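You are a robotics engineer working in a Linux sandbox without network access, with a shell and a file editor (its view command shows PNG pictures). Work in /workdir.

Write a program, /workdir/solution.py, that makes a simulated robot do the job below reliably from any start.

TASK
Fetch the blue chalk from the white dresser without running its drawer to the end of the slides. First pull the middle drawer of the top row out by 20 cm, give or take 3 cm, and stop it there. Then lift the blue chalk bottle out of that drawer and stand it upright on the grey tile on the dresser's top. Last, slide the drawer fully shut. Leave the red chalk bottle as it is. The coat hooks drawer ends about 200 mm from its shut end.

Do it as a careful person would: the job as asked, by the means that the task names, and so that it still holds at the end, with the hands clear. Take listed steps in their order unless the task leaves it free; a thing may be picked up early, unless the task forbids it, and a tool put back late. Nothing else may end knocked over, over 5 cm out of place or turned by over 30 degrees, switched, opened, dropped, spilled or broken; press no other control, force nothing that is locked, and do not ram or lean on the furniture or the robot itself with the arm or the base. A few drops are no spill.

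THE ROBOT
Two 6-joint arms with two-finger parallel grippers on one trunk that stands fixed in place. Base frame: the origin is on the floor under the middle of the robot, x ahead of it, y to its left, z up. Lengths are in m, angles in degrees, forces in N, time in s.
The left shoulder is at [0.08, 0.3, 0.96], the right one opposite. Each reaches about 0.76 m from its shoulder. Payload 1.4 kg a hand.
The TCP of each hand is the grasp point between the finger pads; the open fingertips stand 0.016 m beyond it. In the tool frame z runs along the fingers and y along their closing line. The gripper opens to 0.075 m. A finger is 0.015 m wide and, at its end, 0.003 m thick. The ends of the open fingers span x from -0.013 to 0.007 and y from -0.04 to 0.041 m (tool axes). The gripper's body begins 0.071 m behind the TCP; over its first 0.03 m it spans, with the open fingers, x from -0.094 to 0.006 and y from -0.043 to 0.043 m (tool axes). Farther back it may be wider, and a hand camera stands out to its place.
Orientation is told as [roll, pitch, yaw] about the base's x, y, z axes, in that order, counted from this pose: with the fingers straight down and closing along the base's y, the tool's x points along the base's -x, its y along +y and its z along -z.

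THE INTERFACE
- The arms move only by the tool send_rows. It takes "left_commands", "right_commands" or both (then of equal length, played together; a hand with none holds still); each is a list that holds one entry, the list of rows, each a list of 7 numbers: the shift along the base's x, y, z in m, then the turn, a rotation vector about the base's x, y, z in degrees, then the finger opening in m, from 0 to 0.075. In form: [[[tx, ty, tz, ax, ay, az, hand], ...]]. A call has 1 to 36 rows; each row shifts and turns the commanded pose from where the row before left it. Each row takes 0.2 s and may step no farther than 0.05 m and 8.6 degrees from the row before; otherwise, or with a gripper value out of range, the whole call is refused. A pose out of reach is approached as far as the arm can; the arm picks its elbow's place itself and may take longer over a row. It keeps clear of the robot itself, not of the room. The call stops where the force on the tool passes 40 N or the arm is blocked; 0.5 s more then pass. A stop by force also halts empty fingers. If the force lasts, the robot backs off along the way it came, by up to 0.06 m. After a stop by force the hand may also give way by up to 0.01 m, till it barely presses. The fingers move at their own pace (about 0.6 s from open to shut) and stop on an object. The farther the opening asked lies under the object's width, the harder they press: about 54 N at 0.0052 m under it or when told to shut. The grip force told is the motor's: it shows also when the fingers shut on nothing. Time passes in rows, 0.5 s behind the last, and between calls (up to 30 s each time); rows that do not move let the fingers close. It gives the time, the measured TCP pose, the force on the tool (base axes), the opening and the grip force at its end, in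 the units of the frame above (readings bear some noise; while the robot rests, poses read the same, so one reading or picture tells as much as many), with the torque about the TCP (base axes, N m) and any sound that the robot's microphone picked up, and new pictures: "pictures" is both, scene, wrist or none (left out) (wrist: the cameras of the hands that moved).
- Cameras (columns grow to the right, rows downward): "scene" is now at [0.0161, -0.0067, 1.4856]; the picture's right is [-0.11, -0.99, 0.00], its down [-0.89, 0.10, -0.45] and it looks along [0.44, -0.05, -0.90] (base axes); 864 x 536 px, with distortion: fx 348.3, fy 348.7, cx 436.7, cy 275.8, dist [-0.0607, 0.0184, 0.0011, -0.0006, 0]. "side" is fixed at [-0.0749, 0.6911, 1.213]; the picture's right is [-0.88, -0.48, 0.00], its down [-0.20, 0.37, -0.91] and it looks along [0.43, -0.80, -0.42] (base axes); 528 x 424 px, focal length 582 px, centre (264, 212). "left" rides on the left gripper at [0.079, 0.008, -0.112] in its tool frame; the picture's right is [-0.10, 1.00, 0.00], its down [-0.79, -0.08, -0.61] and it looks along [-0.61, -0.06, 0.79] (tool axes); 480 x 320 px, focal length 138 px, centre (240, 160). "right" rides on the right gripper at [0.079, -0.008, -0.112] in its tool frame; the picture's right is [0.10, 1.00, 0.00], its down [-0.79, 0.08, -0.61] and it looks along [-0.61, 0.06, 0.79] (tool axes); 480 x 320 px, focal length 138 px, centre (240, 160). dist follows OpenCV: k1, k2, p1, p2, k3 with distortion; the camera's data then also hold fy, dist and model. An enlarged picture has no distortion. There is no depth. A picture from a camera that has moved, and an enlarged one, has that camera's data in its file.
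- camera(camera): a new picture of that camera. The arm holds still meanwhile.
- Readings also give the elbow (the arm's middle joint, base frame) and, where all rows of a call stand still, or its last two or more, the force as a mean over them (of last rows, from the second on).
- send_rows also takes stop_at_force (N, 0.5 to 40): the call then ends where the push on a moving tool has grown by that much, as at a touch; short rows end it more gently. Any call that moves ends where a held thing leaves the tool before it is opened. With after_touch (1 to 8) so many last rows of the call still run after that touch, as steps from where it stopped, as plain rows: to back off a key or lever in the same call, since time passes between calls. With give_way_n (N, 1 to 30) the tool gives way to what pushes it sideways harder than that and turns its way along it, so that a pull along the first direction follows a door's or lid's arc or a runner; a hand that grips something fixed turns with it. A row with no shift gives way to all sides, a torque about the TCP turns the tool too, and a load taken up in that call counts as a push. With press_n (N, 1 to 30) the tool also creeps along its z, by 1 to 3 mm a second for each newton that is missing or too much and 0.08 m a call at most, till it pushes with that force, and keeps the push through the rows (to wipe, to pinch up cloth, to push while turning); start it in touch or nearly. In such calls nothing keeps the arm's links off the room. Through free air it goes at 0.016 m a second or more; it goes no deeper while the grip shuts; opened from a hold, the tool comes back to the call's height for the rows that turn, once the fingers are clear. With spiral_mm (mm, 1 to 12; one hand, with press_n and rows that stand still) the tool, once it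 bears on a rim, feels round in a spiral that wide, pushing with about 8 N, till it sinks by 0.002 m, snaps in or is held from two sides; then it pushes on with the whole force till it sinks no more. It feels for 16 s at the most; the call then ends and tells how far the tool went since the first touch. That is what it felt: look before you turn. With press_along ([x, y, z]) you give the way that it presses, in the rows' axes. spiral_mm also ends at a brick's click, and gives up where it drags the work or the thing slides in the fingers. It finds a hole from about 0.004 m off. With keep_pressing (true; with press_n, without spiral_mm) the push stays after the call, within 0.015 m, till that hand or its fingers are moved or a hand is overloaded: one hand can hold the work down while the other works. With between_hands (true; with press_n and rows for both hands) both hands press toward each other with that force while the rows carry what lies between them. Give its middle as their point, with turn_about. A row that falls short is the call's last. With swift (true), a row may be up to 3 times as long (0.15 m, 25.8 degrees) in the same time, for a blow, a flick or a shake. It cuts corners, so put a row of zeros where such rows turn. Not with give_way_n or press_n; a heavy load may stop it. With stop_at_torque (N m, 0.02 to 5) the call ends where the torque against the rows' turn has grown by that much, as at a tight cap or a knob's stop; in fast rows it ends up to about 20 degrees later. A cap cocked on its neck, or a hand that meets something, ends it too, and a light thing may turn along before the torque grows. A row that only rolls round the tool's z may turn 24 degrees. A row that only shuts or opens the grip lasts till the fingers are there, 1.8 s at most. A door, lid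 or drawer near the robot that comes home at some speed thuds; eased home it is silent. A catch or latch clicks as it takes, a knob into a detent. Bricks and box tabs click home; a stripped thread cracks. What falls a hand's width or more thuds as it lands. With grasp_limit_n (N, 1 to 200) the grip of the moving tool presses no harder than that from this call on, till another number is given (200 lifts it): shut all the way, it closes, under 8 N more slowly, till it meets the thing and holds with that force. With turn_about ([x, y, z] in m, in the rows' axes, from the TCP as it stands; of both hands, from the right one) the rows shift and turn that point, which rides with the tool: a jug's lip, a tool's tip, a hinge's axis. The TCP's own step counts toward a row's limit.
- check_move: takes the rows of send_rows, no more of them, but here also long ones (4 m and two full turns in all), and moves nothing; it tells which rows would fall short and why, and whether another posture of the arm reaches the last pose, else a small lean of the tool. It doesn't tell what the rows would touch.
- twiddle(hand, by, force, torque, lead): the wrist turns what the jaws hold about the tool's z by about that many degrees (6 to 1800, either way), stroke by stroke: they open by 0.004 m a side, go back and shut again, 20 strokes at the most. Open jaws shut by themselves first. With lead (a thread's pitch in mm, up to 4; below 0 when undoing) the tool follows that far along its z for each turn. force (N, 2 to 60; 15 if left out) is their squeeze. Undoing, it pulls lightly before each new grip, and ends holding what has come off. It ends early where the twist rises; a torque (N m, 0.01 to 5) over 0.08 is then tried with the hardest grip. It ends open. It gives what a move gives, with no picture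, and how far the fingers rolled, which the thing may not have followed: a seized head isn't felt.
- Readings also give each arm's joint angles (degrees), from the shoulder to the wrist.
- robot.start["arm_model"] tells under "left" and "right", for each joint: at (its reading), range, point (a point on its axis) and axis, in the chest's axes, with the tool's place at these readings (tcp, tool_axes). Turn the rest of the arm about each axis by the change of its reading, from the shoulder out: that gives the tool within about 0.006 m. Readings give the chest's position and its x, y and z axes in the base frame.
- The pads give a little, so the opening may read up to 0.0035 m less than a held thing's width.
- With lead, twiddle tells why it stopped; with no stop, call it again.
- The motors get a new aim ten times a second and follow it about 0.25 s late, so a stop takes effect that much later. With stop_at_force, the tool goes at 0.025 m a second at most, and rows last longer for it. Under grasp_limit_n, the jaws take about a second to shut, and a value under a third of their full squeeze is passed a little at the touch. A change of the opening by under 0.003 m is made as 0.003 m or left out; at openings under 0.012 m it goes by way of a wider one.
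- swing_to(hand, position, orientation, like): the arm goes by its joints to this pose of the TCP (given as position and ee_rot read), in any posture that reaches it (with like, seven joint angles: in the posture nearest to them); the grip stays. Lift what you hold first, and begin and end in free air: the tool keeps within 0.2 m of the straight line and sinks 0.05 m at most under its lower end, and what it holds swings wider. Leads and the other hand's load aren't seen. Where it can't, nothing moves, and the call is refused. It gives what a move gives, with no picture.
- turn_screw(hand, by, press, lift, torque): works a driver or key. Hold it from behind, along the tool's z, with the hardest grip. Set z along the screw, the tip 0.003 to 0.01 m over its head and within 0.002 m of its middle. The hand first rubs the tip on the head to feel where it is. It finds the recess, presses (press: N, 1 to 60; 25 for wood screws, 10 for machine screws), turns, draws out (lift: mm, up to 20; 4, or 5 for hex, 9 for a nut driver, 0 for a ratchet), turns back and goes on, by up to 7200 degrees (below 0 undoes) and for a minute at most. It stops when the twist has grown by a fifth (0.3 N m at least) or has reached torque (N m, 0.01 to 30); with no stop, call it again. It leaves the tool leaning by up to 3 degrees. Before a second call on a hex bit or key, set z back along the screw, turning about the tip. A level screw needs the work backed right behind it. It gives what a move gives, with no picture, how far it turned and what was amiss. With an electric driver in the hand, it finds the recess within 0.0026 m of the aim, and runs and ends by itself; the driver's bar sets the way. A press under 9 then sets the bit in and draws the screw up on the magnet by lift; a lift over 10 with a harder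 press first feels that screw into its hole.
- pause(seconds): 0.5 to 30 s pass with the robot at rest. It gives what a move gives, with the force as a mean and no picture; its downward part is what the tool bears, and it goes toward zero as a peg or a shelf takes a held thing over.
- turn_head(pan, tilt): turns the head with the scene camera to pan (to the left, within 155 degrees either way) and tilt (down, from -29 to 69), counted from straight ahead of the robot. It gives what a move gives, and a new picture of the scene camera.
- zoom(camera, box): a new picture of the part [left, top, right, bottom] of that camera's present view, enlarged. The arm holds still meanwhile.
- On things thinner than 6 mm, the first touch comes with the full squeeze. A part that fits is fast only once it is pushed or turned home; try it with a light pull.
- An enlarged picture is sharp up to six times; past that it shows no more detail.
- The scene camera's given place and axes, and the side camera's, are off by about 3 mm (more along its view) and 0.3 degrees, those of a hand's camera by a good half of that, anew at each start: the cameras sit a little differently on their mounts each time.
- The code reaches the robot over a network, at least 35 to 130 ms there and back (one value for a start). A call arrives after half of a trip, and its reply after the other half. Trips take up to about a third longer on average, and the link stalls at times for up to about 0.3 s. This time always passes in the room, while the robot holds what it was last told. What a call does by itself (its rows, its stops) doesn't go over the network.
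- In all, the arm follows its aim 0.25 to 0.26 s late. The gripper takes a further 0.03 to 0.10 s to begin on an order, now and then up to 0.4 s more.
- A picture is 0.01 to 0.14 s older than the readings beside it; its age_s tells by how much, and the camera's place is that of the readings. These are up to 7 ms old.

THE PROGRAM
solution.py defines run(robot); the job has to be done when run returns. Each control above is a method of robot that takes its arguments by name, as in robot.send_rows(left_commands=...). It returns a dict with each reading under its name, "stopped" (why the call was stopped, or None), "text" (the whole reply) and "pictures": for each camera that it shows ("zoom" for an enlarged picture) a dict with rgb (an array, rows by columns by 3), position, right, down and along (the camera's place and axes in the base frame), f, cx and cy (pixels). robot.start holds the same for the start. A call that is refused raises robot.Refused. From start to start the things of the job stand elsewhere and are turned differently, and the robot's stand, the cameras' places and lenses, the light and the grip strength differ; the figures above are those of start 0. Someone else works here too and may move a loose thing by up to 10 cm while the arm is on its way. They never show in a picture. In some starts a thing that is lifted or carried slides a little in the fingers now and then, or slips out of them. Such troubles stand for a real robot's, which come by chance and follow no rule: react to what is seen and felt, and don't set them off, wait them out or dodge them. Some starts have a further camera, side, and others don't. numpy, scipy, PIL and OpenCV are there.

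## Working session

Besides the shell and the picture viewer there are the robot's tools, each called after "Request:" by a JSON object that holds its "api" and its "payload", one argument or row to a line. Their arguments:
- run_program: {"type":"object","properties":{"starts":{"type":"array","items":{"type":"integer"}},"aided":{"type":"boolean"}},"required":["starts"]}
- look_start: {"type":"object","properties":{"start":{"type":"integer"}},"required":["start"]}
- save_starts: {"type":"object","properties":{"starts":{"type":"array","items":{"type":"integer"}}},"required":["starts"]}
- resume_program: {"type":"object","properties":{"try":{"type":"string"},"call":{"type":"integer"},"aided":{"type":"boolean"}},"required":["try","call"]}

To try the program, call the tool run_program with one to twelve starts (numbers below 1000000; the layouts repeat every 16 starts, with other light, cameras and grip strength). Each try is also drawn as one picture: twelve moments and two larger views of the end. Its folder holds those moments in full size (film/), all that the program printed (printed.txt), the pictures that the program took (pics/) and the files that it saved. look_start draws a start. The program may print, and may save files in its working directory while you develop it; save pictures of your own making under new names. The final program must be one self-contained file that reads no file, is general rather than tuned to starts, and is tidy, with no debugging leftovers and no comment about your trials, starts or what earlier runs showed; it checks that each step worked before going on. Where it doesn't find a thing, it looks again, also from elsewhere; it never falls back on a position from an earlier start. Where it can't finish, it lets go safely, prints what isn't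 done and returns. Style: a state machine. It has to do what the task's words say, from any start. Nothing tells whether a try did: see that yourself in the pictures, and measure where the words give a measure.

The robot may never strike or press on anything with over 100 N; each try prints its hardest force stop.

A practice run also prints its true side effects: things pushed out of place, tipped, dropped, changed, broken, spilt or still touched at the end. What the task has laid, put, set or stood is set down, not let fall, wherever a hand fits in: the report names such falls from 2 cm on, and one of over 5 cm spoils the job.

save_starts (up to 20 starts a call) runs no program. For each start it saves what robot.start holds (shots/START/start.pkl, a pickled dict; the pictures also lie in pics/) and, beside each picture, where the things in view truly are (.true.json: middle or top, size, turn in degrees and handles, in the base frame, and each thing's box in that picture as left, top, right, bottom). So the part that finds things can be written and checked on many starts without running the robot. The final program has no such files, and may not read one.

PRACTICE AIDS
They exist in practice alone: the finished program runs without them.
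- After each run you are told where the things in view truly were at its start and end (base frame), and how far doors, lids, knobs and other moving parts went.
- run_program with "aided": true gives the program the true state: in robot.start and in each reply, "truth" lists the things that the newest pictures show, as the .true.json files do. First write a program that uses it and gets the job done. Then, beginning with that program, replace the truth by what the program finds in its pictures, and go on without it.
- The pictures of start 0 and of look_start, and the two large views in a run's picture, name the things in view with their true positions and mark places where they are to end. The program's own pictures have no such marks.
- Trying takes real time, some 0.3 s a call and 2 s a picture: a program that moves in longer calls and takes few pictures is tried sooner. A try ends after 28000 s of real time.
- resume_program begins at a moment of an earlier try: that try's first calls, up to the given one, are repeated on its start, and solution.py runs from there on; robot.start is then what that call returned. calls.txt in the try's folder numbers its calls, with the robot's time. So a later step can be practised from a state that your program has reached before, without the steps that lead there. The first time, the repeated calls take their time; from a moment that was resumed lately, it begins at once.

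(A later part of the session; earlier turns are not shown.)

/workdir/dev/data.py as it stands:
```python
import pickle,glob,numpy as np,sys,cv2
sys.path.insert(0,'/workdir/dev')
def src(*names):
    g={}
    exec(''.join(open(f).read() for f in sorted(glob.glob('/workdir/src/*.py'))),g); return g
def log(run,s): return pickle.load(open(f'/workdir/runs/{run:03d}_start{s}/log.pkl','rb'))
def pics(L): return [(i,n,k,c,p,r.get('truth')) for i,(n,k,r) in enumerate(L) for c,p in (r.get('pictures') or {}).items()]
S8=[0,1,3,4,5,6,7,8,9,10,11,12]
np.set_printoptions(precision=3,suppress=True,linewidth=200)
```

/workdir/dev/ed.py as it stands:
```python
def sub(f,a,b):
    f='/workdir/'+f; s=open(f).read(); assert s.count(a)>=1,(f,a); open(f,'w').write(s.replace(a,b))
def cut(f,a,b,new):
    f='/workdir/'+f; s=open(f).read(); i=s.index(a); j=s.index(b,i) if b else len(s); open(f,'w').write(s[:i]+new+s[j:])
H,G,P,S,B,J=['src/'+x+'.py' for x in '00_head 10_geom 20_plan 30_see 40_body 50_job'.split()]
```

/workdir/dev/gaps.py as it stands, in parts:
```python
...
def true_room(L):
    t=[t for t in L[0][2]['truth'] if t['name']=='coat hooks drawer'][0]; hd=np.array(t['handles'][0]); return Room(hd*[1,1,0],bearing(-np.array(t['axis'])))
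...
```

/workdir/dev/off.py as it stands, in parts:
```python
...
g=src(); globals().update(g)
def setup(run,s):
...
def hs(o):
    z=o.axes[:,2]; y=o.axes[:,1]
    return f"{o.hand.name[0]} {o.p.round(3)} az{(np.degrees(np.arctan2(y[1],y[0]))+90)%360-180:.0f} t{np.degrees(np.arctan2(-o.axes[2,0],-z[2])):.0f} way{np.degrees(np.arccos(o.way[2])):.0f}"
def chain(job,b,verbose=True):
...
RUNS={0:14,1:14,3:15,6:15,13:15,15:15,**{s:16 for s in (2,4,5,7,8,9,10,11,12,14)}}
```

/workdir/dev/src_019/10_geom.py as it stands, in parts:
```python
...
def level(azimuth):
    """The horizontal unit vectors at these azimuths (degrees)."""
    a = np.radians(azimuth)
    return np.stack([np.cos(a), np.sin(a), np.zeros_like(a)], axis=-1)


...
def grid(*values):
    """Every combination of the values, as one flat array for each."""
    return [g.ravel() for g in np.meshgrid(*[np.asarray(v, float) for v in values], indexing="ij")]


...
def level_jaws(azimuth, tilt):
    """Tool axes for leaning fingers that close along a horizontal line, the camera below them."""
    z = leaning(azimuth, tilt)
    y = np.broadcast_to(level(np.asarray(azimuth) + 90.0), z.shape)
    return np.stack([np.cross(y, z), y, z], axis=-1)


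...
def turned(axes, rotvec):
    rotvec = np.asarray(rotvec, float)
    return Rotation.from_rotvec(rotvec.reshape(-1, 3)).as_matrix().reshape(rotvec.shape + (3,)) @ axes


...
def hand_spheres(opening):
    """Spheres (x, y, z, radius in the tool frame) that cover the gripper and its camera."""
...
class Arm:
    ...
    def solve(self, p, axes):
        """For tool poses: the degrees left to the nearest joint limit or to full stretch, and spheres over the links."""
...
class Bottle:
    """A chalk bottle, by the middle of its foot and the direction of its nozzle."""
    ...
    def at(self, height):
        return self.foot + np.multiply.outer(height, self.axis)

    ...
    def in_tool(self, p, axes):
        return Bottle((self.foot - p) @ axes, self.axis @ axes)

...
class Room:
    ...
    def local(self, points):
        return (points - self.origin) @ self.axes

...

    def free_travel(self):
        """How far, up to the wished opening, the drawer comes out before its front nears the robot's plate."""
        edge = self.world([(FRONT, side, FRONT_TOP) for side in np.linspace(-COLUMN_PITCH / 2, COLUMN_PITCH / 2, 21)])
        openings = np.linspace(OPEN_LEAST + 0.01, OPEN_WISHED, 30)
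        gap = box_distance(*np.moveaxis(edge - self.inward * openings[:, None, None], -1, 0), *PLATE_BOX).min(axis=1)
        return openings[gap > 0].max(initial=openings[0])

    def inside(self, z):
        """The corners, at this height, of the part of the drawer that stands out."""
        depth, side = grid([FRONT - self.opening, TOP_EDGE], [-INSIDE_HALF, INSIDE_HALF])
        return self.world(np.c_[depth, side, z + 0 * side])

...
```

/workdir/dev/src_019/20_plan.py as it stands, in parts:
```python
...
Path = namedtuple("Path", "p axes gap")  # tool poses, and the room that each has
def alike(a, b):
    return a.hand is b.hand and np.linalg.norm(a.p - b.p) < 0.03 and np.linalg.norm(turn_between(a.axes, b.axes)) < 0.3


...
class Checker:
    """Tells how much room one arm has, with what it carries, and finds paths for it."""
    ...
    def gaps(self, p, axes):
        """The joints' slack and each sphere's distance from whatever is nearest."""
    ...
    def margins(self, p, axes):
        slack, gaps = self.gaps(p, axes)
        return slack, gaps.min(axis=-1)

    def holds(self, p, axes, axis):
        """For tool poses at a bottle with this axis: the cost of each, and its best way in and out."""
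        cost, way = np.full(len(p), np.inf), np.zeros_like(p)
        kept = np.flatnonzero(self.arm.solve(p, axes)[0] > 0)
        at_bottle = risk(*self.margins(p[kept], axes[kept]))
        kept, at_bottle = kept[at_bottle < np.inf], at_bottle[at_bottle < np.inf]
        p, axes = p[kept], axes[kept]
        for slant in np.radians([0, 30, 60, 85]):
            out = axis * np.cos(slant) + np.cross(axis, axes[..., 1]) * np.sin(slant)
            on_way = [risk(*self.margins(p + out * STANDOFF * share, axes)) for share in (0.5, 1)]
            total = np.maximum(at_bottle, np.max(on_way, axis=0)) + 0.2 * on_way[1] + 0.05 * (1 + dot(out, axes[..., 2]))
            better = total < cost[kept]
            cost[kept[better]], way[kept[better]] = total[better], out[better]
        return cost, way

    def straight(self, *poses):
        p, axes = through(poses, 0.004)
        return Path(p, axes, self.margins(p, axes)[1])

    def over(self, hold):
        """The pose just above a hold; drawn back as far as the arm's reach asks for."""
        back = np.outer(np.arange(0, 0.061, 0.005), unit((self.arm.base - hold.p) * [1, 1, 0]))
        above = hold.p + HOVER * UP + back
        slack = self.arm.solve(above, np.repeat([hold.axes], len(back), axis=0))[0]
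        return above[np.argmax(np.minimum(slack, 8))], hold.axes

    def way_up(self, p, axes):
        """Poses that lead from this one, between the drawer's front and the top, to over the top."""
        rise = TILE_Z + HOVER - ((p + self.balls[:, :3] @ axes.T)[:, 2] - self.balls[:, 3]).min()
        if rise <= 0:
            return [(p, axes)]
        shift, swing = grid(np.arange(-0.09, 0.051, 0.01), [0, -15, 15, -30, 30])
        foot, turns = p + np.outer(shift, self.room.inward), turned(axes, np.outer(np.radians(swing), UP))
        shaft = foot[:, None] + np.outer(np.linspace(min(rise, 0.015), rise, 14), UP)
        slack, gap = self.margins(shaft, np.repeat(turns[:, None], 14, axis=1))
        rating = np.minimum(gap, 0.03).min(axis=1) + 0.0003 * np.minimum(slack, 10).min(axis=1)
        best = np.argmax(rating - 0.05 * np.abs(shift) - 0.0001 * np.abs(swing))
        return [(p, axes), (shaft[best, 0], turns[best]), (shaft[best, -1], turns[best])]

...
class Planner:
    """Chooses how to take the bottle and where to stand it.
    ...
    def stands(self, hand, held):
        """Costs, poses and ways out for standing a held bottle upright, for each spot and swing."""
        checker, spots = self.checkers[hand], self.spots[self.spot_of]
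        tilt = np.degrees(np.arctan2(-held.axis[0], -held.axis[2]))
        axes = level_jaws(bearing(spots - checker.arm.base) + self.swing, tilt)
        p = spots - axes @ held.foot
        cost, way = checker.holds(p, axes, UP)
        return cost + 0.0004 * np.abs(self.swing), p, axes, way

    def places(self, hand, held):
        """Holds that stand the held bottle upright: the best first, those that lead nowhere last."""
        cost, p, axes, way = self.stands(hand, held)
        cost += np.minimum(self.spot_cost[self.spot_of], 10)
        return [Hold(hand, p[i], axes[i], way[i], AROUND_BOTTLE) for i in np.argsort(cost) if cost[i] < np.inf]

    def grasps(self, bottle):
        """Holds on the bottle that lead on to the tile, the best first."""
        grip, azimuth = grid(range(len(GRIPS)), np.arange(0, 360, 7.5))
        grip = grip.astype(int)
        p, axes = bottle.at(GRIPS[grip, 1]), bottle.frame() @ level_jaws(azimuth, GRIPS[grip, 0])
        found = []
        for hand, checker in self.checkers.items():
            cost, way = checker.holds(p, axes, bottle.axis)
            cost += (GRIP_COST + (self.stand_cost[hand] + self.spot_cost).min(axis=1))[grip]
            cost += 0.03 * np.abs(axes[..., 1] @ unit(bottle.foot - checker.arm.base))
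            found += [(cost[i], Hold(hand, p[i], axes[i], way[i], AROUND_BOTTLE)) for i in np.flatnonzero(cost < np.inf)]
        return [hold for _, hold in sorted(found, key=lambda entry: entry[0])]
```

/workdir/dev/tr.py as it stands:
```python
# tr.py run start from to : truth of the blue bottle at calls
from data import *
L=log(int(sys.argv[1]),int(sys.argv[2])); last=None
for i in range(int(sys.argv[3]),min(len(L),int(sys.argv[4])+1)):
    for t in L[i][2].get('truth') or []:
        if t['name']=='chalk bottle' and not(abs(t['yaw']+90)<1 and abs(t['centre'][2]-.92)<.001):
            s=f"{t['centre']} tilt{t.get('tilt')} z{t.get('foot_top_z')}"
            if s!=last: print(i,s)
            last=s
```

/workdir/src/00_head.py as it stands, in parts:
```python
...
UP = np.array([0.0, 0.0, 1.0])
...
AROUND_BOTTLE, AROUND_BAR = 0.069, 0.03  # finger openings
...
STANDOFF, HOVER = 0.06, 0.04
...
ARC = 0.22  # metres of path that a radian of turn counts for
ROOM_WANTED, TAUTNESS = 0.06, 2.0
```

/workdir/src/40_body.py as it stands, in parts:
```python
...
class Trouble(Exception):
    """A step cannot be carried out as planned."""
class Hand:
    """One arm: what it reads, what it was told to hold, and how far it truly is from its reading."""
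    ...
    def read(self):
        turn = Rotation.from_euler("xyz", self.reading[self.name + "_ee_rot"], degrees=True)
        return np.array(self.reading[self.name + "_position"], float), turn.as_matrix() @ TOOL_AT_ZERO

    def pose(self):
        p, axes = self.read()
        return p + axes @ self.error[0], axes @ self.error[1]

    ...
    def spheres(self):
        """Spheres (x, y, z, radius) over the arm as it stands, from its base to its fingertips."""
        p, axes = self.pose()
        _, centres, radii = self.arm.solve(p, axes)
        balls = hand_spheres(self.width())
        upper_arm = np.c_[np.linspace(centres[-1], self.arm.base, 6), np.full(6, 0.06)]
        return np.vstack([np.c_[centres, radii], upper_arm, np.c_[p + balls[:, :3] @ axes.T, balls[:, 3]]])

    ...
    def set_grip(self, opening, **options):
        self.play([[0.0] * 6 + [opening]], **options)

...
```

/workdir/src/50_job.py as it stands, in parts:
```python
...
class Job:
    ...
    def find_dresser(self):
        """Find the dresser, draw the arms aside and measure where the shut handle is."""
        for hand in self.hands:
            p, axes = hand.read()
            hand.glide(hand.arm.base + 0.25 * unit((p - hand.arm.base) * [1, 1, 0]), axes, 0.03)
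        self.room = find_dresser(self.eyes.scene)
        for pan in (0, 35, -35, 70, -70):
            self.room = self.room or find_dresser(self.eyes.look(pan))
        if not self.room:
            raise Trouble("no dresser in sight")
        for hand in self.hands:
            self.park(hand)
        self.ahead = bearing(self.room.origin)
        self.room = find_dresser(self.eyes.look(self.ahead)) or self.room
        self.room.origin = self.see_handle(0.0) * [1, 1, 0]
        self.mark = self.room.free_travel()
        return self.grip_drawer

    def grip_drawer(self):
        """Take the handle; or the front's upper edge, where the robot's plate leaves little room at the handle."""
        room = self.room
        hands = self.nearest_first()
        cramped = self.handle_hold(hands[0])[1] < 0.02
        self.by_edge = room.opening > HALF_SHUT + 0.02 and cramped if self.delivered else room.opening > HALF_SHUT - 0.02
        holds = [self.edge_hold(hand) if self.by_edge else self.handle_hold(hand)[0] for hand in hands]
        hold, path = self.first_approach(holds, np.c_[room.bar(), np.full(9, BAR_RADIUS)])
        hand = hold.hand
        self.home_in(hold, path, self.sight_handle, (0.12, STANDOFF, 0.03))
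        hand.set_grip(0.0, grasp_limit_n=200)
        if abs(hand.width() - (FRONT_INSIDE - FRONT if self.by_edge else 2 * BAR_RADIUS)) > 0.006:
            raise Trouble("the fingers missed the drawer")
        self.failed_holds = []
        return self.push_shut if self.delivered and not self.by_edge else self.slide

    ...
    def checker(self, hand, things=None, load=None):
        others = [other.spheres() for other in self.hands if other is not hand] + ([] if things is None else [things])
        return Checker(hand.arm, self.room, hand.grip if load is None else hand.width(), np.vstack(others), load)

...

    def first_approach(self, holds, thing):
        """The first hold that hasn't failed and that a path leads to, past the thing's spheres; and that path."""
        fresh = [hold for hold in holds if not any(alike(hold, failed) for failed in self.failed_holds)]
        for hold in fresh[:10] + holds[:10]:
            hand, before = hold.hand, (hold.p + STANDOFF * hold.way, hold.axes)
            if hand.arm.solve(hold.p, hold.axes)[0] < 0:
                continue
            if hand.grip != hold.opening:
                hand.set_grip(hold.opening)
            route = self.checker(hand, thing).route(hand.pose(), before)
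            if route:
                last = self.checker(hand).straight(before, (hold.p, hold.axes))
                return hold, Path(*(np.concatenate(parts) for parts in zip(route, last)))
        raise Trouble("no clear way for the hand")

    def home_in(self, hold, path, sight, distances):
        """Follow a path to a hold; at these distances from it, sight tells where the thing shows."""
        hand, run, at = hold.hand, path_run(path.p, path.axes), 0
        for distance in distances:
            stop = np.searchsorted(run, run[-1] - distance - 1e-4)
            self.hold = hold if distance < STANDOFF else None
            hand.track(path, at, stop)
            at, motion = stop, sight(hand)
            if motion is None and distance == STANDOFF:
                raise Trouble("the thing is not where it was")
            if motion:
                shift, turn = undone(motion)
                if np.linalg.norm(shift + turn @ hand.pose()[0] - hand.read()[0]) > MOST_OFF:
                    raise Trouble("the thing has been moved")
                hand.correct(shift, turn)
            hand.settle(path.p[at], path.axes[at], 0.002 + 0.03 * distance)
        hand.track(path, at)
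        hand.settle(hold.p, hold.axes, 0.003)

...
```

```bash
cd /workdir && sed -n '34,42p;92,96p' runs/020_start42/log.txt | sed 's/  */ /g' | cut -c1-200; cd dev; python3 tr.py 20 42 0 200; python3 - <<'E'
from gaps import *
L=log(20,42); tr=true_room(L); print('true',tr.origin,tr.yaw, tr.free_travel())
job=setup(20,42); print('seen',job.room.origin,job.room.yaw,job.room.free_travel(), 'diff local',tr.local(job.room.origin))
last=None
for i,(n,k,r) in enumerate(L):
    for t in r.get('truth') or []:
        if t['name']=='coat hooks drawer' and t['now']!=last: last=t['now']; print(i,last,end='; ')
E
grep -n "END slide\|END check\|END grasp" ../runs/016_start10/log.txt ../runs/018_start26/log.txt | cut -c1-230
```

```text
STATE slide cpu1
 [24] t32.7 l n8 d[-28. -28. 0.] a[-0. -1. 0.] g0.000 -> [0.4226, 0.3474, 0.7013] [38.3, -1.1, -44.9] lag [-19. -14. -3.] F [9.9, 9.4, -2.0] w 0.0098 51.7 
 [26] t35.0 l n8 d[-28. -28. 0.] a[-0. -0. 0.] g0.000 -> [0.3935, 0.3189, 0.7014] [38.5, -0.7, -44.6] lag [-18. -14. -3.] F [9.4, 8.7, -2.6] w 0.0101 51.7 
 [28] t37.2 l n8 d[-28. -28. 0.] a[-0. -0. 0.] g0.000 -> [0.364, 0.2901, 0.7009] [38.8, -0.7, -44.7] lag [-17. -13. -3.] F [9.1, 8.4, -1.0] w 0.0101 52.3 
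 [30] t39.5 l n8 d[-28. -28. 0.] a[-0. -0. 0.] g0.000 -> [0.3343, 0.2614, 0.7012] [38.9, -0.2, -44.5] lag [-15. -13. -3.] F [9.3, 9.1, -2.0] w 0.0101 51.9 
 [32] t41.8 l n8 d[-28. -28. 0.] a[-6. 6. 0.] g0.000 -> [0.3109, 0.2387, 0.7017] [33.7, 0.0, -44.6] lag [-20. -18. -4.] F [9.6, 7.4, -2.1] w 0.0098 51.9 
 [34] t43.7 l n6 d[-12. -12. 0.] a[-6. 6. -0.] g0.000 -> [0.3009, 0.2292, 0.7024] [27.7, -0.1, -44.6] lag [-23. -21. -4.] F [8.8, 7.0, -2.9] w 0.0098 51.6 
 [36] t45.0 l n3 d[-2. -2. 0.] a[-1. 1. 0.] g0.000 -> [0.3005, 0.2289, 0.7025] [26.4, -0.1, -44.6] lag [-25. -23. -5.] F [8.0, 6.0, -3.2] w 0.0098 52.4 
 END slide opening 0.1845 bottle None held None hold H left [0.425 0.366 0.701] az-45 t-0 way29 None err [(array([ 7.5, -0.8, -2.1]), array([0.3, 0.1, 0.8]))]
STATE slide cpu4
 [68] t88.1 l n4 d[-7. -7. 0.] a[-1. -0. 0.] g0.000 -> [0.3319, 0.2635, 0.7882] [1.3, -2.0, -44.3] lag [-12. -10. -2.] F [8.3, 4.9, 1.0] w 0.0185 51.8 
 [70] t89.5 l n4 d[-9. -9. 0.] a[0. 0. 0.] g0.000 -> [0.3292, 0.261, 0.7883] [2.5, -2.3, -44.3] lag [-18. -16. -3.] F [10.9, 8.5, -0.3] w 0.019 51.8 
 [72] t91.0 l n4 d[-7. -7. 0.] a[-0. 0. -0.] g0.000 -> [0.3224, 0.2539, 0.7883] [2.6, -2.3, -44.2] lag [-19. -16. -3.] F [11.8, 8.4, 0.4] w 0.019 51.7 
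 END slide opening 0.1912 bottle B[0.515 0.3609 0.593 ][-0. 0. 1.] held None hold H left [0.326 0.267 0.787] az-45 t-0 way0 T[0.6439 0.5331 0.849 ] err [(array([6.3, 1.9, 1.3]), array([-0.2, 1. , 1. ]
14 [0.803, 0.421, 0.92] tilt0 z[0.84, 1.0]
47 [0.523, 0.356, 0.673] tilt0 z[0.593, 0.753]
70 [0.522, 0.355, 0.673] tilt0 z[0.593, 0.753]
72 [0.515, 0.348, 0.673] tilt0 z[0.593, 0.753]
88 [0.803, 0.421, 0.92] tilt0 z[0.84, 1.0]
89 [0.515, 0.348, 0.673] tilt0 z[0.593, 0.753]
89 [0.803, 0.421, 0.92] tilt0 z[0.84, 1.0]
90 [0.515, 0.348, 0.673] tilt0 z[0.593, 0.753]
95 [0.803, 0.421, 0.92] tilt0 z[0.84, 1.0]
96 [0.515, 0.348, 0.673] tilt0 z[0.593, 0.753]
96 [0.803, 0.421, 0.92] tilt0 z[0.84, 1.0]
97 [0.515, 0.348, 0.673] tilt0 z[0.593, 0.753]
97 [0.803, 0.421, 0.92] tilt0 z[0.84, 1.0]
98 [0.515, 0.348, 0.673] tilt0 z[0.593, 0.753]
98 [0.803, 0.421, 0.92] tilt0 z[0.84, 1.0]
99 [0.515, 0.348, 0.673] tilt0 z[0.593, 0.753]
99 [0.803, 0.421, 0.92] tilt0 z[0.84, 1.0]
100 [0.515, 0.348, 0.673] tilt0 z[0.593, 0.753]
100 [0.803, 0.421, 0.92] tilt0 z[0.84, 1.0]
101 [0.515, 0.348, 0.673] tilt0 z[0.593, 0.753]
101 [0.803, 0.421, 0.92] tilt0 z[0.84, 1.0]
102 [0.515, 0.348, 0.673] tilt0 z[0.593, 0.753]
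102 [0.803, 0.421, 0.92] tilt0 z[0.84, 1.0]
103 [0.515, 0.348, 0.673] tilt0 z[0.593, 0.753]
103 [0.803, 0.421, 0.92] tilt0 z[0.84, 1.0]
104 [0.515, 0.348, 0.673] tilt0 z[0.593, 0.753]
104 [0.803, 0.421, 0.92] tilt0 z[0.84, 1.0]
105 [0.515, 0.348, 0.673] tilt0 z[0.593, 0.753]
105 [0.803, 0.421, 0.92] tilt0 z[0.84, 1.0]
106 [0.515, 0.348, 0.673] tilt0 z[0.593, 0.753]
106 [0.803, 0.421, 0.92] tilt0 z[0.84, 1.0]
107 [0.514, 0.347, 0.673] tilt0 z[0.593, 0.753]
107 [0.803, 0.421, 0.92] tilt0 z[0.84, 1.0]
108 [0.514, 0.347, 0.673] tilt0 z[0.593, 0.753]
108 [0.803, 0.421, 0.92] tilt0 z[0.84, 1.0]
109 [0.514, 0.347, 0.673] tilt0 z[0.593, 0.753]
109 [0.803, 0.421, 0.92] tilt0 z[0.84, 1.0]
110 [0.514, 0.347, 0.673] tilt0 z[0.593, 0.753]
110 [0.803, 0.421, 0.92] tilt0 z[0.84, 1.0]
111 [0.514, 0.347, 0.673] tilt0 z[0.593, 0.753]
111 [0.803, 0.421, 0.92] tilt0 z[0.84, 1.0]
112 [0.514, 0.347, 0.673] tilt0 z[0.593, 0.753]
112 [0.803, 0.421, 0.92] tilt0 z[0.84, 1.0]
113 [0.514, 0.347, 0.673] tilt0 z[0.593, 0.753]
127 [0.803, 0.421, 0.92] tilt0 z[0.84, 1.0]
128 [0.514, 0.347, 0.673] tilt0 z[0.593, 0.753]
128 [0.803, 0.421, 0.92] tilt0 z[0.84, 1.0]
129 [0.514, 0.347, 0.673] tilt0 z[0.593, 0.753]
129 [0.803, 0.421, 0.92] tilt0 z[0.84, 1.0]
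130 [0.514, 0.347, 0.673] tilt0 z[0.593, 0.753]
130 [0.803, 0.421, 0.92] tilt0 z[0.84, 1.0]
131 [0.514, 0.347, 0.673] tilt0 z[0.593, 0.753]
131 [0.803, 0.421, 0.92] tilt0 z[0.84, 1.0]
132 [0.514, 0.347, 0.673] tilt0 z[0.593, 0.753]
132 [0.803, 0.421, 0.92] tilt0 z[0.84, 1.0]
133 [0.514, 0.347, 0.673] tilt0 z[0.593, 0.753]
133 [0.803, 0.421, 0.92] tilt0 z[0.84, 1.0]
134 [0.514, 0.347, 0.673] tilt0 z[0.593, 0.753]
134 [0.803, 0.421, 0.92] tilt0 z[0.84, 1.0]
135 [0.514, 0.347, 0.673] tilt0 z[0.593, 0.753]
135 [0.803, 0.421, 0.92] tilt0 z[0.84, 1.0]
136 [0.514, 0.347, 0.673] tilt0 z[0.593, 0.753]
136 [0.803, 0.421, 0.92] tilt0 z[0.84, 1.0]
137 [0.514, 0.347, 0.673] tilt0 z[0.593, 0.753]
137 [0.803, 0.421, 0.92] tilt0 z[0.84, 1.0]
138 [0.514, 0.347, 0.673] tilt0 z[0.593, 0.753]
138 [0.803, 0.421, 0.92] tilt0 z[0.84, 1.0]
139 [0.514, 0.347, 0.673] tilt0 z[0.593, 0.753]
139 [0.803, 0.421, 0.92] tilt0 z[0.84, 1.0]
140 [0.514, 0.347, 0.673] tilt0 z[0.593, 0.753]
140 [0.803, 0.421, 0.92] tilt0 z[0.84, 1.0]
141 [0.514, 0.347, 0.673] tilt0 z[0.593, 0.753]
141 [0.803, 0.421, 0.92] tilt0 z[0.84, 1.0]
142 [0.514, 0.347, 0.673] tilt0 z[0.593, 0.753]
142 [0.803, 0.421, 0.92] tilt0 z[0.84, 1.0]
143 [0.514, 0.347, 0.673] tilt0 z[0.593, 0.753]
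143 [0.803, 0.421, 0.92] tilt0 z[0.84, 1.0]
144 [0.51, 0.343, 0.673] tilt0 z[0.593, 0.753]
144 [0.803, 0.421, 0.92] tilt0 z[0.84, 1.0]
145 [0.51, 0.343, 0.673] tilt0 z[0.593, 0.753]
145 [0.803, 0.421, 0.92] tilt0 z[0.84, 1.0]
146 [0.509, 0.342, 0.673] tilt0 z[0.593, 0.753]
146 [0.803, 0.421, 0.92] tilt0 z[0.84, 1.0]
147 [0.509, 0.342, 0.673] tilt0 z[0.593, 0.753]
147 [0.803, 0.421, 0.92] tilt0 z[0.84, 1.0]
148 [0.509, 0.342, 0.673] tilt0 z[0.593, 0.753]
148 [0.803, 0.421, 0.92] tilt0 z[0.84, 1.0]
149 [0.509, 0.342, 0.673] tilt0 z[0.593, 0.753]
149 [0.803, 0.421, 0.92] tilt0 z[0.84, 1.0]
150 [0.509, 0.342, 0.673] tilt0 z[0.593, 0.753]
150 [0.803, 0.421, 0.92] tilt0 z[0.84, 1.0]
151 [0.509, 0.342, 0.673] tilt0 z[0.593, 0.753]
151 [0.803, 0.421, 0.92] tilt0 z[0.84, 1.0]
152 [0.508, 0.341, 0.673] tilt0 z[0.593, 0.753]
152 [0.803, 0.421, 0.92] tilt0 z[0.84, 1.0]
153 [0.508, 0.341, 0.673] tilt0 z[0.593, 0.753]
153 [0.803, 0.421, 0.92] tilt0 z[0.84, 1.0]
154 [0.508, 0.341, 0.673] tilt0 z[0.593, 0.753]
154 [0.803, 0.421, 0.92] tilt0 z[0.84, 1.0]
155 [0.508, 0.341, 0.673] tilt0 z[0.593, 0.753]
155 [0.803, 0.421, 0.92] tilt0 z[0.84, 1.0]
156 [0.508, 0.341, 0.673] tilt0 z[0.593, 0.753]
156 [0.803, 0.421, 0.92] tilt0 z[0.84, 1.0]
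157 [0.508, 0.341, 0.673] tilt0 z[0.593, 0.753]
157 [0.803, 0.421, 0.92] tilt0 z[0.84, 1.0]
158 [0.508, 0.341, 0.673] tilt0 z[0.593, 0.753]
158 [0.803, 0.421, 0.92] tilt0 z[0.84, 1.0]
159 [0.508, 0.341, 0.673] tilt0 z[0.593, 0.753]
159 [0.803, 0.421, 0.92] tilt0 z[0.84, 1.0]
160 [0.507, 0.341, 0.673] tilt0 z[0.593, 0.753]
160 [0.803, 0.421, 0.92] tilt0 z[0.84, 1.0]
161 [0.507, 0.34, 0.673] tilt0 z[0.593, 0.753]
161 [0.803, 0.421, 0.92] tilt0 z[0.84, 1.0]
162 [0.507, 0.34, 0.673] tilt0 z[0.593, 0.753]
162 [0.803, 0.421, 0.92] tilt0 z[0.84, 1.0]
163 [0.507, 0.34, 0.673] tilt0 z[0.593, 0.753]
163 [0.803, 0.421, 0.92] tilt0 z[0.84, 1.0]
164 [0.507, 0.34, 0.673] tilt0 z[0.593, 0.753]
164 [0.803, 0.421, 0.92] tilt0 z[0.84, 1.0]
165 [0.507, 0.34, 0.673] tilt0 z[0.593, 0.753]
165 [0.803, 0.421, 0.92] tilt0 z[0.84, 1.0]
true [0.433 0.362 0.   ] 45.0 0.1986551724137931
seen [0.424 0.365 0.   ] 45.05 0.187 diff local [-0.004  0.009  0.   ]
0 0.0; 24 0.0153; 26 0.0553; 28 0.0958; 30 0.1364; 32 0.1679; 34 0.1815; 36 0.1819; 70 0.1844; 72 0.1941; 105 0.1942; 107 0.1952; 143 0.1954; 144 0.2004; 145 0.2009; 146 0.2016; 148 0.202; 150 0.2024; 151 0.2026; 152 0.203; 154 0.2033; 156 0.2036; 158 0.2038; 160 0.204; 162 0.2041; 163 0.2042; ../runs/016_start10/log.txt:39:  END slide opening 0.2008 bottle None held None hold H left [0.44  0.364 0.701] az-45 t-0 way29 None err [(array([-6.7,  4.6,  5.5]), array([-1. , -1.4,  0.4]))]
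../runs/016_start10/log.txt:57:  END check_drawer opening 0.1989 bottle None held None hold None None err []
../runs/016_start10/log.txt:89:  END slide opening 0.2005 bottle None held None hold H left [0.33  0.253 0.787] az-45 t-0 way0 None err [(array([-4.2,  4.8,  5.2]), array([-1.5, -1.5,  0.1]))]
../runs/016_start10/log.txt:105:  END check_drawer opening 0.2079 bottle None held None hold None None err []
../runs/016_start10/log.txt:142:  END grasp opening 0.2079 bottle None held B[0.0595 0.0005 0.041 ][-0.819  0.001 -0.573] hold H left [0.513 0.34  0.665] az0 t55 way60 T[0.6584 0.5313 0.849 ] err [(array([-2.9,  1.4,  9. ]), array
../runs/016_start10/log.txt:218:  END slide opening 0.1288 bottle B[0.6618 0.5328 0.849 ][0. 0. 1.] held None hold H left [0.323 0.246 0.787] az-45 t-0 way0 T[0.6584 0.5313 0.849 ] err [(array([-4.5,  4.9,  5.2]), array([-1.5, -1.
../runs/016_start10/log.txt:235:  END check_drawer opening 0.1267 bottle B[0.6618 0.5328 0.849 ][0. 0. 1.] held None hold None T[0.6584 0.5313 0.849 ] err []
../runs/016_start10/log.txt:286:  END check_drawer opening 0.0 bottle B[0.6618 0.5328 0.849 ][0. 0. 1.] held None hold None T[0.6584 0.5313 0.849 ] err []
../runs/018_start26/log.txt:39:  END slide opening 0.1896 bottle None held None hold H left [0.436 0.357 0.701] az-45 t-0 way29 None err [(array([-6.9, -2.8, -3.7]), array([ 0.4, -1.1,  0.8]))]
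../runs/018_start26/log.txt:56:  END check_drawer opening 0.1862 bottle None held None hold None None err []
../runs/018_start26/log.txt:83:  END slide opening 0.2023 bottle None held None hold H left [0.334 0.255 0.787] az-45 t-0 way0 None err [(array([-4.8, -0.5,  1.3]), array([ 0.1, -1.2,  0.8]))]
../runs/018_start26/log.txt:99:  END check_drawer opening 0.2055 bottle None held None hold None None err []
../runs/018_start26/log.txt:135:  END grasp opening 0.2055 bottle None held B[0.0585 0.     0.0439][-0.789  0.    -0.614] hold H left [0.508 0.333 0.665] az-0 t55 way60 T[0.6521 0.5203 0.849 ] err [(array([ 0.8, -6.2,  1.5]), arra
../runs/018_start26/log.txt:211:  END slide opening 0.1302 bottle B[0.6521 0.5193 0.849 ][-0.  0.  1.] held None hold H left [0.32  0.241 0.787] az-45 t-0 way0 T[0.6549 0.5231 0.849 ] err [(array([-4.6,  0.1,  1.6]), array([-0.1, 
../runs/018_start26/log.txt:228:  END check_drawer opening 0.1282 bottle B[0.6521 0.5193 0.849 ][-0.  0.  1.] held None hold None T[0.6549 0.5231 0.849 ] err []
../runs/018_start26/log.txt:279:  END check_drawer opening -0.0 bottle B[0.6521 0.5193 0.849 ][-0.  0.  1.] held None hold None T[0.6549 0.5231 0.849 ] err []
```

```bash
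cd /workdir/dev && sed -i 's/if s!=last: print(i,s)/if s!=last and t["centre"][2]!=.92: print(i,s)/; s/            last=s/            if t["centre"][2]!=.92: last=s/' tr.py && python3 - <<'E'
from gaps import *
L=log(20,42); room=true_room(L); room.opening=.1941
rob=types.SimpleNamespace(start=L[0][2]); h=Hand(rob,'left')
def show(i,room,err=None):
    h.reading=L[i][2]
    if err: h.error=(np.array(err[0])/1000,turned(np.eye(3),np.radians(err[1])))
    else: h.error=(np.zeros(3),np.eye(3))
    c=Checker(h.arm,room,.069); p,a=h.pose(); sl,g=c.gaps(p,a); _,ce,r=c.spheres(p,a); o=np.argsort(g)[:3]
    print(i,' '.join(f"#{k}:{g[k]*1000:.0f}@{room.local(ce[k]).round(3)}" for k in o))
for i in (99,100,102,103,135,136,137,139,143,144): show(i,room)
job=setup(20,42); r=job.room; r.opening=.1944; print('believed')
for i in (100,102): show(i,r,([3.2,5.3,-3.7],[-1.5,1.1,.7]))
for i in (135,136,137): show(i,r)
for i in (139,143,144): show(i,r,([.1,9.4,4.2],[-2.2,-.1,-.2]))
for op in (.194,.2,.207,.213):
    r.opening=op; b=Bottle(np.array([.5065,.352,.593])-r.inward*(op-.1944),UP); print(op,chain(job,b)[:1])
E
```

```text
99 #8:3@[-0.129  0.106  0.852] #37:8@[0.035 0.019 0.798] #41:10@[0.005 0.025 0.81 ]
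100 #8:2@[-0.13   0.098  0.852] #37:5@[0.037 0.017 0.8  ] #41:8@[0.007 0.022 0.811]
102 #8:2@[-0.126  0.095  0.85 ] #37:2@[0.041 0.014 0.796] #41:6@[0.011 0.019 0.807]
103 #37:-2@[0.045 0.012 0.798] #8:2@[-0.122  0.093  0.849] #41:3@[0.015 0.016 0.809]
135 #48:-3@[-0.117 -0.105  0.73 ] #17:15@[ 0.    -0.081  0.829] #21:23@[-0.008 -0.095  0.846]
136 #48:-7@[-0.116 -0.111  0.723] #17:14@[ 0.001 -0.09   0.822] #22:21@[-0.002 -0.101  0.855]
137 #48:-7@[-0.116 -0.112  0.722] #17:12@[ 0.003 -0.095  0.82 ] #22:18@[-0.001 -0.107  0.852]
139 #48:-7@[-0.116 -0.113  0.721] #17:14@[ 0.001 -0.101  0.822] #22:21@[-0.003 -0.113  0.854]
143 #48:-2@[-0.123 -0.1    0.753] #14:5@[ 0.021 -0.053  0.807] #15:17@[-0.001 -0.072  0.815]
144 #48:-7@[-0.128 -0.1    0.768] #14:1@[ 0.016 -0.048  0.817] #53:13@[-0.12  -0.095  0.794]
believed
100 #37:2@[0.04  0.013 0.801] #41:5@[0.01  0.017 0.812] #8:5@[-0.127  0.091  0.854]
102 #37:-1@[0.044 0.01  0.796] #41:4@[0.014 0.014 0.808] #8:5@[-0.123  0.088  0.852]
135 #48:0@[-0.113 -0.113  0.73 ] #17:11@[ 0.004 -0.09   0.829] #21:20@[-0.004 -0.103  0.846]
136 #48:-3@[-0.112 -0.119  0.723] #17:10@[ 0.005 -0.099  0.822] #21:18@[-0.003 -0.112  0.839]
137 #48:-3@[-0.112 -0.12   0.722] #17:8@[ 0.007 -0.104  0.82 ] #22:15@[ 0.003 -0.116  0.852]
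139 #48:-2@[-0.111 -0.115  0.72 ] #17:9@[ 0.006 -0.1    0.821] #22:16@[ 0.002 -0.112  0.853]
143 #48:4@[-0.118 -0.103  0.751] #14:5@[ 0.024 -0.05   0.806] #15:13@[ 0.003 -0.07   0.814]
144 #48:-2@[-0.123 -0.102  0.767] #14:-1@[ 0.019 -0.045  0.816] #15:16@[-0.001 -0.066  0.825]
0.194 ['l [0.507 0.352 0.665] az0 t60 way60 (16°,1mm) -> [0.644 0.533 0.849] (62°,47mm)']
0.2 ['l [0.503 0.348 0.678] az75 t75 way30 (13°,13mm) -> [0.644 0.533 0.849] (60°,22mm)']
0.207 ['l [0.498 0.343 0.665] az75 t70 way30 (18°,12mm) -> [0.644 0.533 0.849] (67°,21mm)']
0.213 ['l [0.493 0.339 0.665] az0 t55 way60 (23°,9mm) -> [0.644 0.533 0.849] (47°,60mm)']
```

```bash
cd /workdir && python3 - <<'E'
import sys; sys.path.insert(0,'dev')
from ed import *
cut(G,'    def free_travel(self):','    def inside(self','')
sub(J,"        self.mark = self.room.free_travel()\n","")
cut(J,'    def first_approach(self','    def home_in(','''    def approach(self, holds, thing):
        """A hold and the path to it, past the thing's spheres: the first with room enough, else the roomiest."""
        tried, found = list(self.failed_holds), []
        for hold in holds:
            hand, before = hold.hand, (hold.p + STANDOFF * hold.way, hold.axes)
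            if any(alike(hold, other) for other in tried) or hand.arm.solve(hold.p, hold.axes)[0] < 0:
                continue
            tried.append(hold)
            if hand.grip != hold.opening:
                hand.set_grip(hold.opening)
            route = self.checker(hand, thing).route(hand.pose(), before)
            last = self.checker(hand).straight(before, (hold.p, hold.axes))
            if route:
                found.append((hold, Path(*(np.concatenate(parts) for parts in zip(route, last)))))
                if route.gap.min() > min(ROOM_ENOUGH, last.gap.min() - 0.003):
                    return found[-1]
            if len(tried) > len(self.failed_holds) + 5:
                break
        if not found:
            self.failed_holds = []
            raise Trouble("no clear way for the hand")
        return max(found, key=lambda entry: entry[1].gap.min())

''')
sub(J,'self.first_approach(','self.approach(')
sub(H,'ROOM_WANTED, TAUTNESS = 0.06, 2.0','ROOM_ENOUGH, ROOM_WANTED, TAUTNESS = 0.006, 0.06, 2.0')
sub(P,'    def way_up(self, p, axes):','''    def roomier(self, p, axes):
        """The pose close to this one that has most room."""
        steps = np.column_stack(grid(*[[0, -1, 1]] * 6))
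        p, axes = p + 0.008 * steps[:, :3], turned(axes, 0.05 * steps[:, 3:])
        slack, gap = self.margins(p, axes)
        best = np.argmax(np.minimum(gap, 0.02) + 0.001 * np.minimum(slack, 3) - 0.0003 * np.abs(steps).sum(axis=1))
        return p[best], axes[best]

    def way_up(self, p, axes):''')
E
cd dev; cat > q8.py <<'E'
from off import *
from multiprocessing import Pool
import time
def one(a):
    run,s,op=a
    job=setup(run,s); r=job.room; b=job.bottle
    if op: b=Bottle(b.foot-r.inward*(op-r.opening),UP); r.opening=op
    job.bottle=b
    for h in job.hands: h.grip=AROUND_BOTTLE
    pl=Planner(job.hands,r); holds=pl.grasps(b); t=time.process_time(); n=[]
    orig=Checker.route
    def rt(self,*a):
        p=orig(self,*a); n.append(p and round(p.gap.min()*1000)); return p
    Checker.route=rt
    try: hold,path=job.approach(holds,b.spheres())
    except Trouble as e: return f'{run}:{s} {e} {n}'
    finally: Checker.route=orig
    t=time.process_time()-t
    held=b.in_tool(hold.p,hold.axes); c=job.checker(hold.hand,load=held.spheres()); c.balls=np.vstack([hand_spheres(.051),held.spheres()])
    for k,q in enumerate(pl.places(hold.hand,held)[:12]):
        out=c.route((hold.p+.012*UP,hold.axes),c.over(q))
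        if out: break
    return f"{run}:{s} op{r.opening:.3f} #{[h is hold for h in holds].index(True)} {hs(hold)} hold{path.gap[-1]*1000:.0f} path{path.gap.min()*1000:.0f} {n} {t:.0f}s | out#{k} {out and round(out.gap.min()*1000)}"
A=[(v,k,None) for k,v in sorted(RUNS.items())]+[(20,42,o) for o in(.1955,.2,.204,.207)]+[(18,26,.2),(18,26,.207),(20,61,None),(20,54,None),(19,39,None),(19,55,None),(19,45,None),(18,29,None),(18,22,None),(18,23,None)]
for x in Pool(4).map(one,A): print(x)
E
OMP_NUM_THREADS=1 python3 q8.py
```

```text
14:0 op0.207 #0 r [0.415 0.096 0.665] az75 t45 way30 hold20 path9 [9] 0s | out#0 12
14:1 op0.208 #0 r [0.525 0.09  0.678] az75 t55 way60 hold16 path15 [15] 0s | out#0 12
16:2 op0.212 #0 r [0.419 0.03  0.705] az98 t65 way30 hold8 path8 [16] 0s | out#0 12
15:3 op0.210 #0 l [0.431 0.011 0.678] az-67 t45 way60 hold19 path16 [17] 0s | out#0 12
16:4 op0.208 #0 l [0.428 0.01  0.705] az-90 t55 way60 hold10 path10 [10] 0s | out#0 12
16:5 op0.207 #0 l [ 0.426 -0.047  0.705] az-98 t65 way30 hold9 path9 [18] 0s | out#0 12
15:6 op0.215 #0 l [ 0.358 -0.048  0.692] az-105 t80 way0 hold6 path6 [15] 0s | out#0 6
16:7 op0.209 #0 r [ 0.46  -0.086  0.705] az0 t5 way0 hold2 path2 [15] 0s | out#0 11
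16:8 op0.206 #0 l [ 0.498 -0.001  0.678] az-52 t40 way60 hold9 path4 [4] 0s | out#0 -2
16:9 op0.209 #0 l [0.524 0.042 0.692] az45 t75 way30 hold21 path9 [9] 1s | out#0 12
16:10 op0.208 #1 l [0.513 0.34  0.665] az0 t60 way60 hold11 path3 [-2, 3] 3s | out#0 4
16:11 op0.219 #0 l [ 0.53  -0.073  0.665] az-60 t50 way30 hold20 path9 [9] 0s | out#0 12
16:12 op0.213 #0 l [0.524 0.076 0.705] az-60 t60 way0 hold14 path14 [19] 0s | out#0 12
15:13 op0.214 #0 l [ 0.359 -0.014  0.705] az-52 t-5 way0 hold7 path7 [15] 0s | out#0 12
16:14 op0.217 #0 l [ 0.467 -0.044  0.705] az-98 t65 way0 hold8 path8 [12] 0s | out#0 12
15:15 op0.213 #0 l [ 0.451 -0.01   0.678] az-60 t35 way85 hold8 path8 [10] 0s | out#0 -1
20:42 op0.196 #0 l [0.506 0.351 0.665] az0 t60 way60 hold2 path-2 [3] 2s | out#0 -3
20:42 op0.200 #0 l [0.502 0.348 0.678] az75 t75 way30 hold13 path-1 [-1] 1s | out#0 5
20:42 op0.204 #0 l [0.5   0.345 0.678] az75 t75 way30 hold13 path1 [1] 1s | out#0 10
20:42 op0.207 #1 l [0.497 0.343 0.665] az0 t55 way60 hold4 path1 [-1, 8] 2s | out#0 -1
18:26 op0.200 #0 l [0.512 0.337 0.665] az0 t60 way60 hold7 path0 [0] 2s | out#0 2
18:26 op0.207 #0 l [0.507 0.332 0.665] az0 t55 way60 hold6 path2 [9] 0s | out#0 1
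20:61 op0.213 #0 l [ 0.36  -0.01   0.705] az-52 t-5 way0 hold7 path7 [15] 0s | out#0 12
20:54 op0.216 #0 l [ 0.361 -0.052  0.692] az-105 t80 way0 hold8 path8 [15] 0s | out#0 8
19:39 op0.211 #0 l [ 0.46  -0.084  0.705] az-105 t60 way30 hold0 path0 [16] 0s | out#0 11
19:55 op0.214 #0 l [ 0.456 -0.075  0.705] az-105 t60 way30 hold2 path2 [18] 0s | out#0 11
19:45 op0.212 #0 l [ 0.363 -0.016  0.705] az-52 t-5 way0 hold7 path7 [15] 0s | out#0 12
18:29 op0.215 #0 l [ 0.355 -0.016  0.705] az-52 t-5 way0 hold7 path7 [15] 0s | out#0 12
18:22 op0.213 #0 l [ 0.373 -0.049  0.705] az-105 t55 way30 hold6 path6 [21] 0s | out#0 12
18:23 op0.212 #0 l [ 0.456 -0.084  0.705] az-105 t75 way30 hold1 path-1 [15] 0s | out#0 3
```

```bash
cd /workdir/dev && cat > q9.py <<'E'
from gaps import *
job=setup(20,42); L=log(20,42); tr=true_room(L); r=job.room; r.origin=tr.origin; r.opening=.207
b=Bottle(np.array([.515,.348,.593])-r.inward*(.207-.1941),UP); print(r.local(b.foot))
h=job.hands[0]; c=Checker(h.arm,r,AROUND_BOTTLE)
az,t,z,dp=grid(np.arange(-180,180,3.75),np.arange(20,91,2.5),np.arange(.058,.113,.0068),[0,.008])
axes=level_jaws(az,t); p=b.at(z)-level(az)*dp[:,None]
sl,g=c.margins(p,axes); k=np.flatnonzero((sl>3)&(g>.002)); print(len(k))
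best=np.full(len(k),-1.); bs=np.zeros(len(k))
for s in np.radians(np.arange(0,106,15)):
    out=UP*np.cos(s)+np.cross(UP,axes[k][...,1])*np.sin(s)
    gg=np.min([np.where((m:=c.margins(p[k]+out*STANDOFF*f,axes[k]))[0]>0,m[1],-1) for f in (0,.17,.33,.5,.67,.83,1)],axis=0)
    bs[gg>best]=np.degrees(s); best=np.maximum(best,gg)
for d in (0,.008):
  for lo,hi in((-180,-30),(-30,35),(35,180)):
    m=np.flatnonzero((az[k]>=lo)&(az[k]<hi)&(dp[k]==d))
    for j in m[np.argsort(-best[m])[:3]]:
        i=k[j]; print(f"d{d} az{az[i]:.0f} t{t[i]:.1f} z{z[i]:.3f} hold{g[i]*1000:.0f} way{bs[j]:.0f} min{best[j]*1000:.1f} slack{sl[i]:.0f}")
E
python3 q9.py
```

```text
[ 0.035 -0.068  0.593]
1698
d0 az4 t57.5 z0.058 hold7 way45 min5.6 slack19
d0 az0 t57.5 z0.078 hold7 way75 min5.3 slack21
d0 az0 t55.0 z0.072 hold5 way75 min5.0 slack25
d0 az75 t72.5 z0.078 hold12 way30 min6.3 slack16
d0 az71 t80.0 z0.106 hold7 way15 min5.7 slack9
d0 az75 t72.5 z0.072 hold5 way30 min5.3 slack16
d0.008 az0 t57.5 z0.072 hold12 way60 min7.8 slack19
d0.008 az-4 t57.5 z0.078 hold9 way75 min6.5 slack20
d0.008 az0 t55.0 z0.072 hold10 way60 min6.0 slack24
d0.008 az71 t77.5 z0.112 hold7 way15 min6.8 slack11
d0.008 az71 t75.0 z0.092 hold8 way15 min6.7 slack13
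d0.008 az71 t72.5 z0.078 hold10 way15 min6.5 slack16
```

```bash
cd /workdir && python3 - <<'E'
import sys; sys.path.insert(0,'dev')
from ed import *
sub(P,'''    def holds(self, p, axes, axis):
        """For tool poses at a bottle with this axis: the cost of each, and its best way in and out."""''','''    def holds(self, p, axes, axis, detail):
        """For tool poses at a bottle with this axis: the cost of each, and its best way in and out."""''')
sub(P,"for slant in np.radians([0, 30, 60, 85]):","for slant in np.radians(np.linspace(0, 87, 2 * detail)):")
sub(P,"for share in (0.5, 1)]","for share in np.linspace(1, 0, detail, False)]")
sub(P,"0.2 * on_way[1]","0.2 * on_way[0]")
sub(P,"checker.holds(p, axes, UP)","checker.holds(p, axes, UP, detail=2)")
sub(P,"checker.holds(p, axes, bottle.axis)","checker.holds(p, axes, bottle.axis, detail=4)")
E
cd dev; python3 - <<'E'
s=open('q8.py').read()
s=s.replace("        out=c.route((hold.p+.012*UP,hold.axes),c.over(q))\n        if out: break\n","""        out=c.route((hold.p+.012*UP,hold.axes),c.over(q))
        if out: break
    st=c.roomier(hold.p+.008*UP,hold.axes); o2=c.route(st,c.over(q))
    def d(o):
        if not o: return None
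        i=o.gap.argmin(); return f"{o.gap[0]*1000:.0f}/{o.gap.min()*1000:.0f}@{i}#{c.gaps(o.p[i],o.axes[i])[1].argmin()}"
""").replace("{out and round(out.gap.min()*1000)}","{d(out)} roomier {d(o2)} {((st[0]-hold.p)*1000).round()}").replace(" op{r.opening:.3f}"," {r.opening:.3f}")
open('q8.py','w').write(s)
E
OMP_NUM_THREADS=1 python3 q8.py | sed 's/\[ *[-0-9.]* *[-0-9.]* *0.[67][0-9]* *\]//'
```

```text
14:0 0.207 #0 r  az75 t45 way50 hold21 path18 [18] 0s | out#0 12/12@0#54 roomier 16/16@0#54 [ 0.  0. 16.]
14:1 0.208 #0 r  az75 t55 way62 hold16 path16 [16] 0s | out#0 12/12@0#54 roomier 16/16@0#54 [ 0.  0. 16.]
16:2 0.212 #0 r  az98 t65 way37 hold8 path8 [16] 0s | out#0 12/12@0#54 roomier 16/16@0#54 [ 0.  0. 16.]
15:3 0.210 #0 l  az-67 t45 way62 hold19 path17 [17] 0s | out#0 12/12@0#54 roomier 16/15@2#37 [ 0.  0. 16.]
16:4 0.208 #0 l  az-90 t55 way50 hold10 path10 [10] 0s | out#0 12/12@0#54 roomier 16/16@0#54 [ 0.  0. 16.]
16:5 0.207 #0 l  az-98 t65 way50 hold9 path9 [19] 0s | out#0 12/12@0#54 roomier 16/16@0#54 [ 0.  0. 16.]
15:6 0.215 #0 l  az-105 t80 way12 hold6 path6 [19] 0s | out#0 10/10@0#6 roomier 15/15@0#8 [ 0.  0. 16.]
16:7 0.209 #0 r  az0 t5 way0 hold2 path2 [15] 0s | out#0 11/11@0#48 roomier 14/14@0#48 [ 0.  0. 16.]
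16:8 0.206 #0 r  az60 t55 way50 hold10 path5 [5] 1s | out#0 12/12@0#54 roomier 16/16@5#23 [ 0.  0. 16.]
16:9 0.209 #0 l  az45 t75 way25 hold21 path9 [9] 1s | out#0 12/12@3#23 roomier 16/16@0#54 [-8.  0. 16.]
16:10 0.208 #0 l  az0 t55 way75 hold4 path4 [10] 1s | out#0 -1/-1@0#41 roomier 8/7@4#37 [ 0. -8.  8.]
16:11 0.219 #0 l  az-67 t55 way37 hold15 path11 [11] 0s | out#0 12/12@0#54 roomier 16/16@0#54 [ 0.  0. 16.]
16:12 0.213 #0 l  az-60 t60 way0 hold14 path14 [19] 0s | out#0 12/12@0#54 roomier 16/16@0#54 [ 0. -8. 16.]
15:13 0.214 #0 l  az-52 t-5 way0 hold7 path7 [15] 0s | out#0 12/12@0#54 roomier 15/15@0#60 [ 0.  0. 16.]
16:14 0.217 #0 l  az-98 t65 way12 hold8 path8 [12] 0s | out#0 12/12@0#54 roomier 16/16@0#54 [ 0.  0. 16.]
15:15 0.213 #0 l  az-60 t50 way50 hold16 path8 [8] 0s | out#0 12/12@0#54 roomier 16/16@0#54 [ 0.  0. 16.]
20:42 0.196 #0 l  az75 t70 way37 hold12 path-7 [-7] 2s | out#11 None roomier None [-8. -8. 16.]
20:42 0.200 #0 l  az0 t60 way62 hold5 path0 [0] 2s | out#0 1/1@0#41 roomier 8/4@16#37 [ 0. -8.  8.]
20:42 0.204 #3 l  az0 t55 way75 hold1 path1 [-1, 9] 3s | out#0 -3/-3@0#41 roomier 8/7@3#37 [-8. -8.  8.]
20:42 0.207 #0 l  az0 t55 way75 hold4 path4 [9] 1s | out#0 -1/-1@0#41 roomier 8/8@0#54 [-8. -8.  8.]
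18:26 0.200 #1 l  az0 t60 way62 hold7 path1 [-3, 3] 3s | out#0 2/2@5#37 roomier 8/4@16#37 [ 0. -8.  8.]
18:26 0.207 #0 l  az0 t55 way75 hold6 path6 [9] 1s | out#0 1/1@0#41 roomier 8/7@3#37 [ 0. -8.  8.]
20:61 0.213 #0 l  az-52 t-5 way0 hold7 path7 [15] 0s | out#0 12/12@0#54 roomier 16/16@0#60 [ 0.  0. 16.]
20:54 0.216 #0 l  az-105 t80 way12 hold8 path8 [19] 0s | out#0 12/12@0#6 roomier 15/15@0#54 [ 0.  8. 16.]
19:39 0.211 #1 l  az-105 t60 way50 hold0 path0 [None, 17] 1s | out#0 11/11@0#22 roomier 16/16@0#54 [ 8.  0. 16.]
19:55 0.214 #2 l  az-105 t60 way37 hold2 path2 [None, 18] 1s | out#0 11/11@0#5 roomier 16/16@0#54 [ 8.  0. 16.]
19:45 0.212 #0 l  az-52 t-5 way0 hold7 path7 [15] 0s | out#0 12/12@0#54 roomier 15/15@0#60 [ 0.  0. 16.]
18:29 0.215 #0 l  az-52 t-5 way0 hold7 path7 [15] 0s | out#0 12/12@0#54 roomier 16/16@0#60 [ 0.  0. 16.]
18:22 0.213 #0 l  az-105 t55 way25 hold6 path6 [19] 0s | out#0 12/12@0#54 roomier 16/16@0#54 [ 0.  0. 16.]
18:23 0.212 #1 l  az-105 t75 way25 hold1 path-0 [None, 17] 1s | out#0 3/3@0#6 roomier 15/15@0#59 [ 8.  0. 16.]
```

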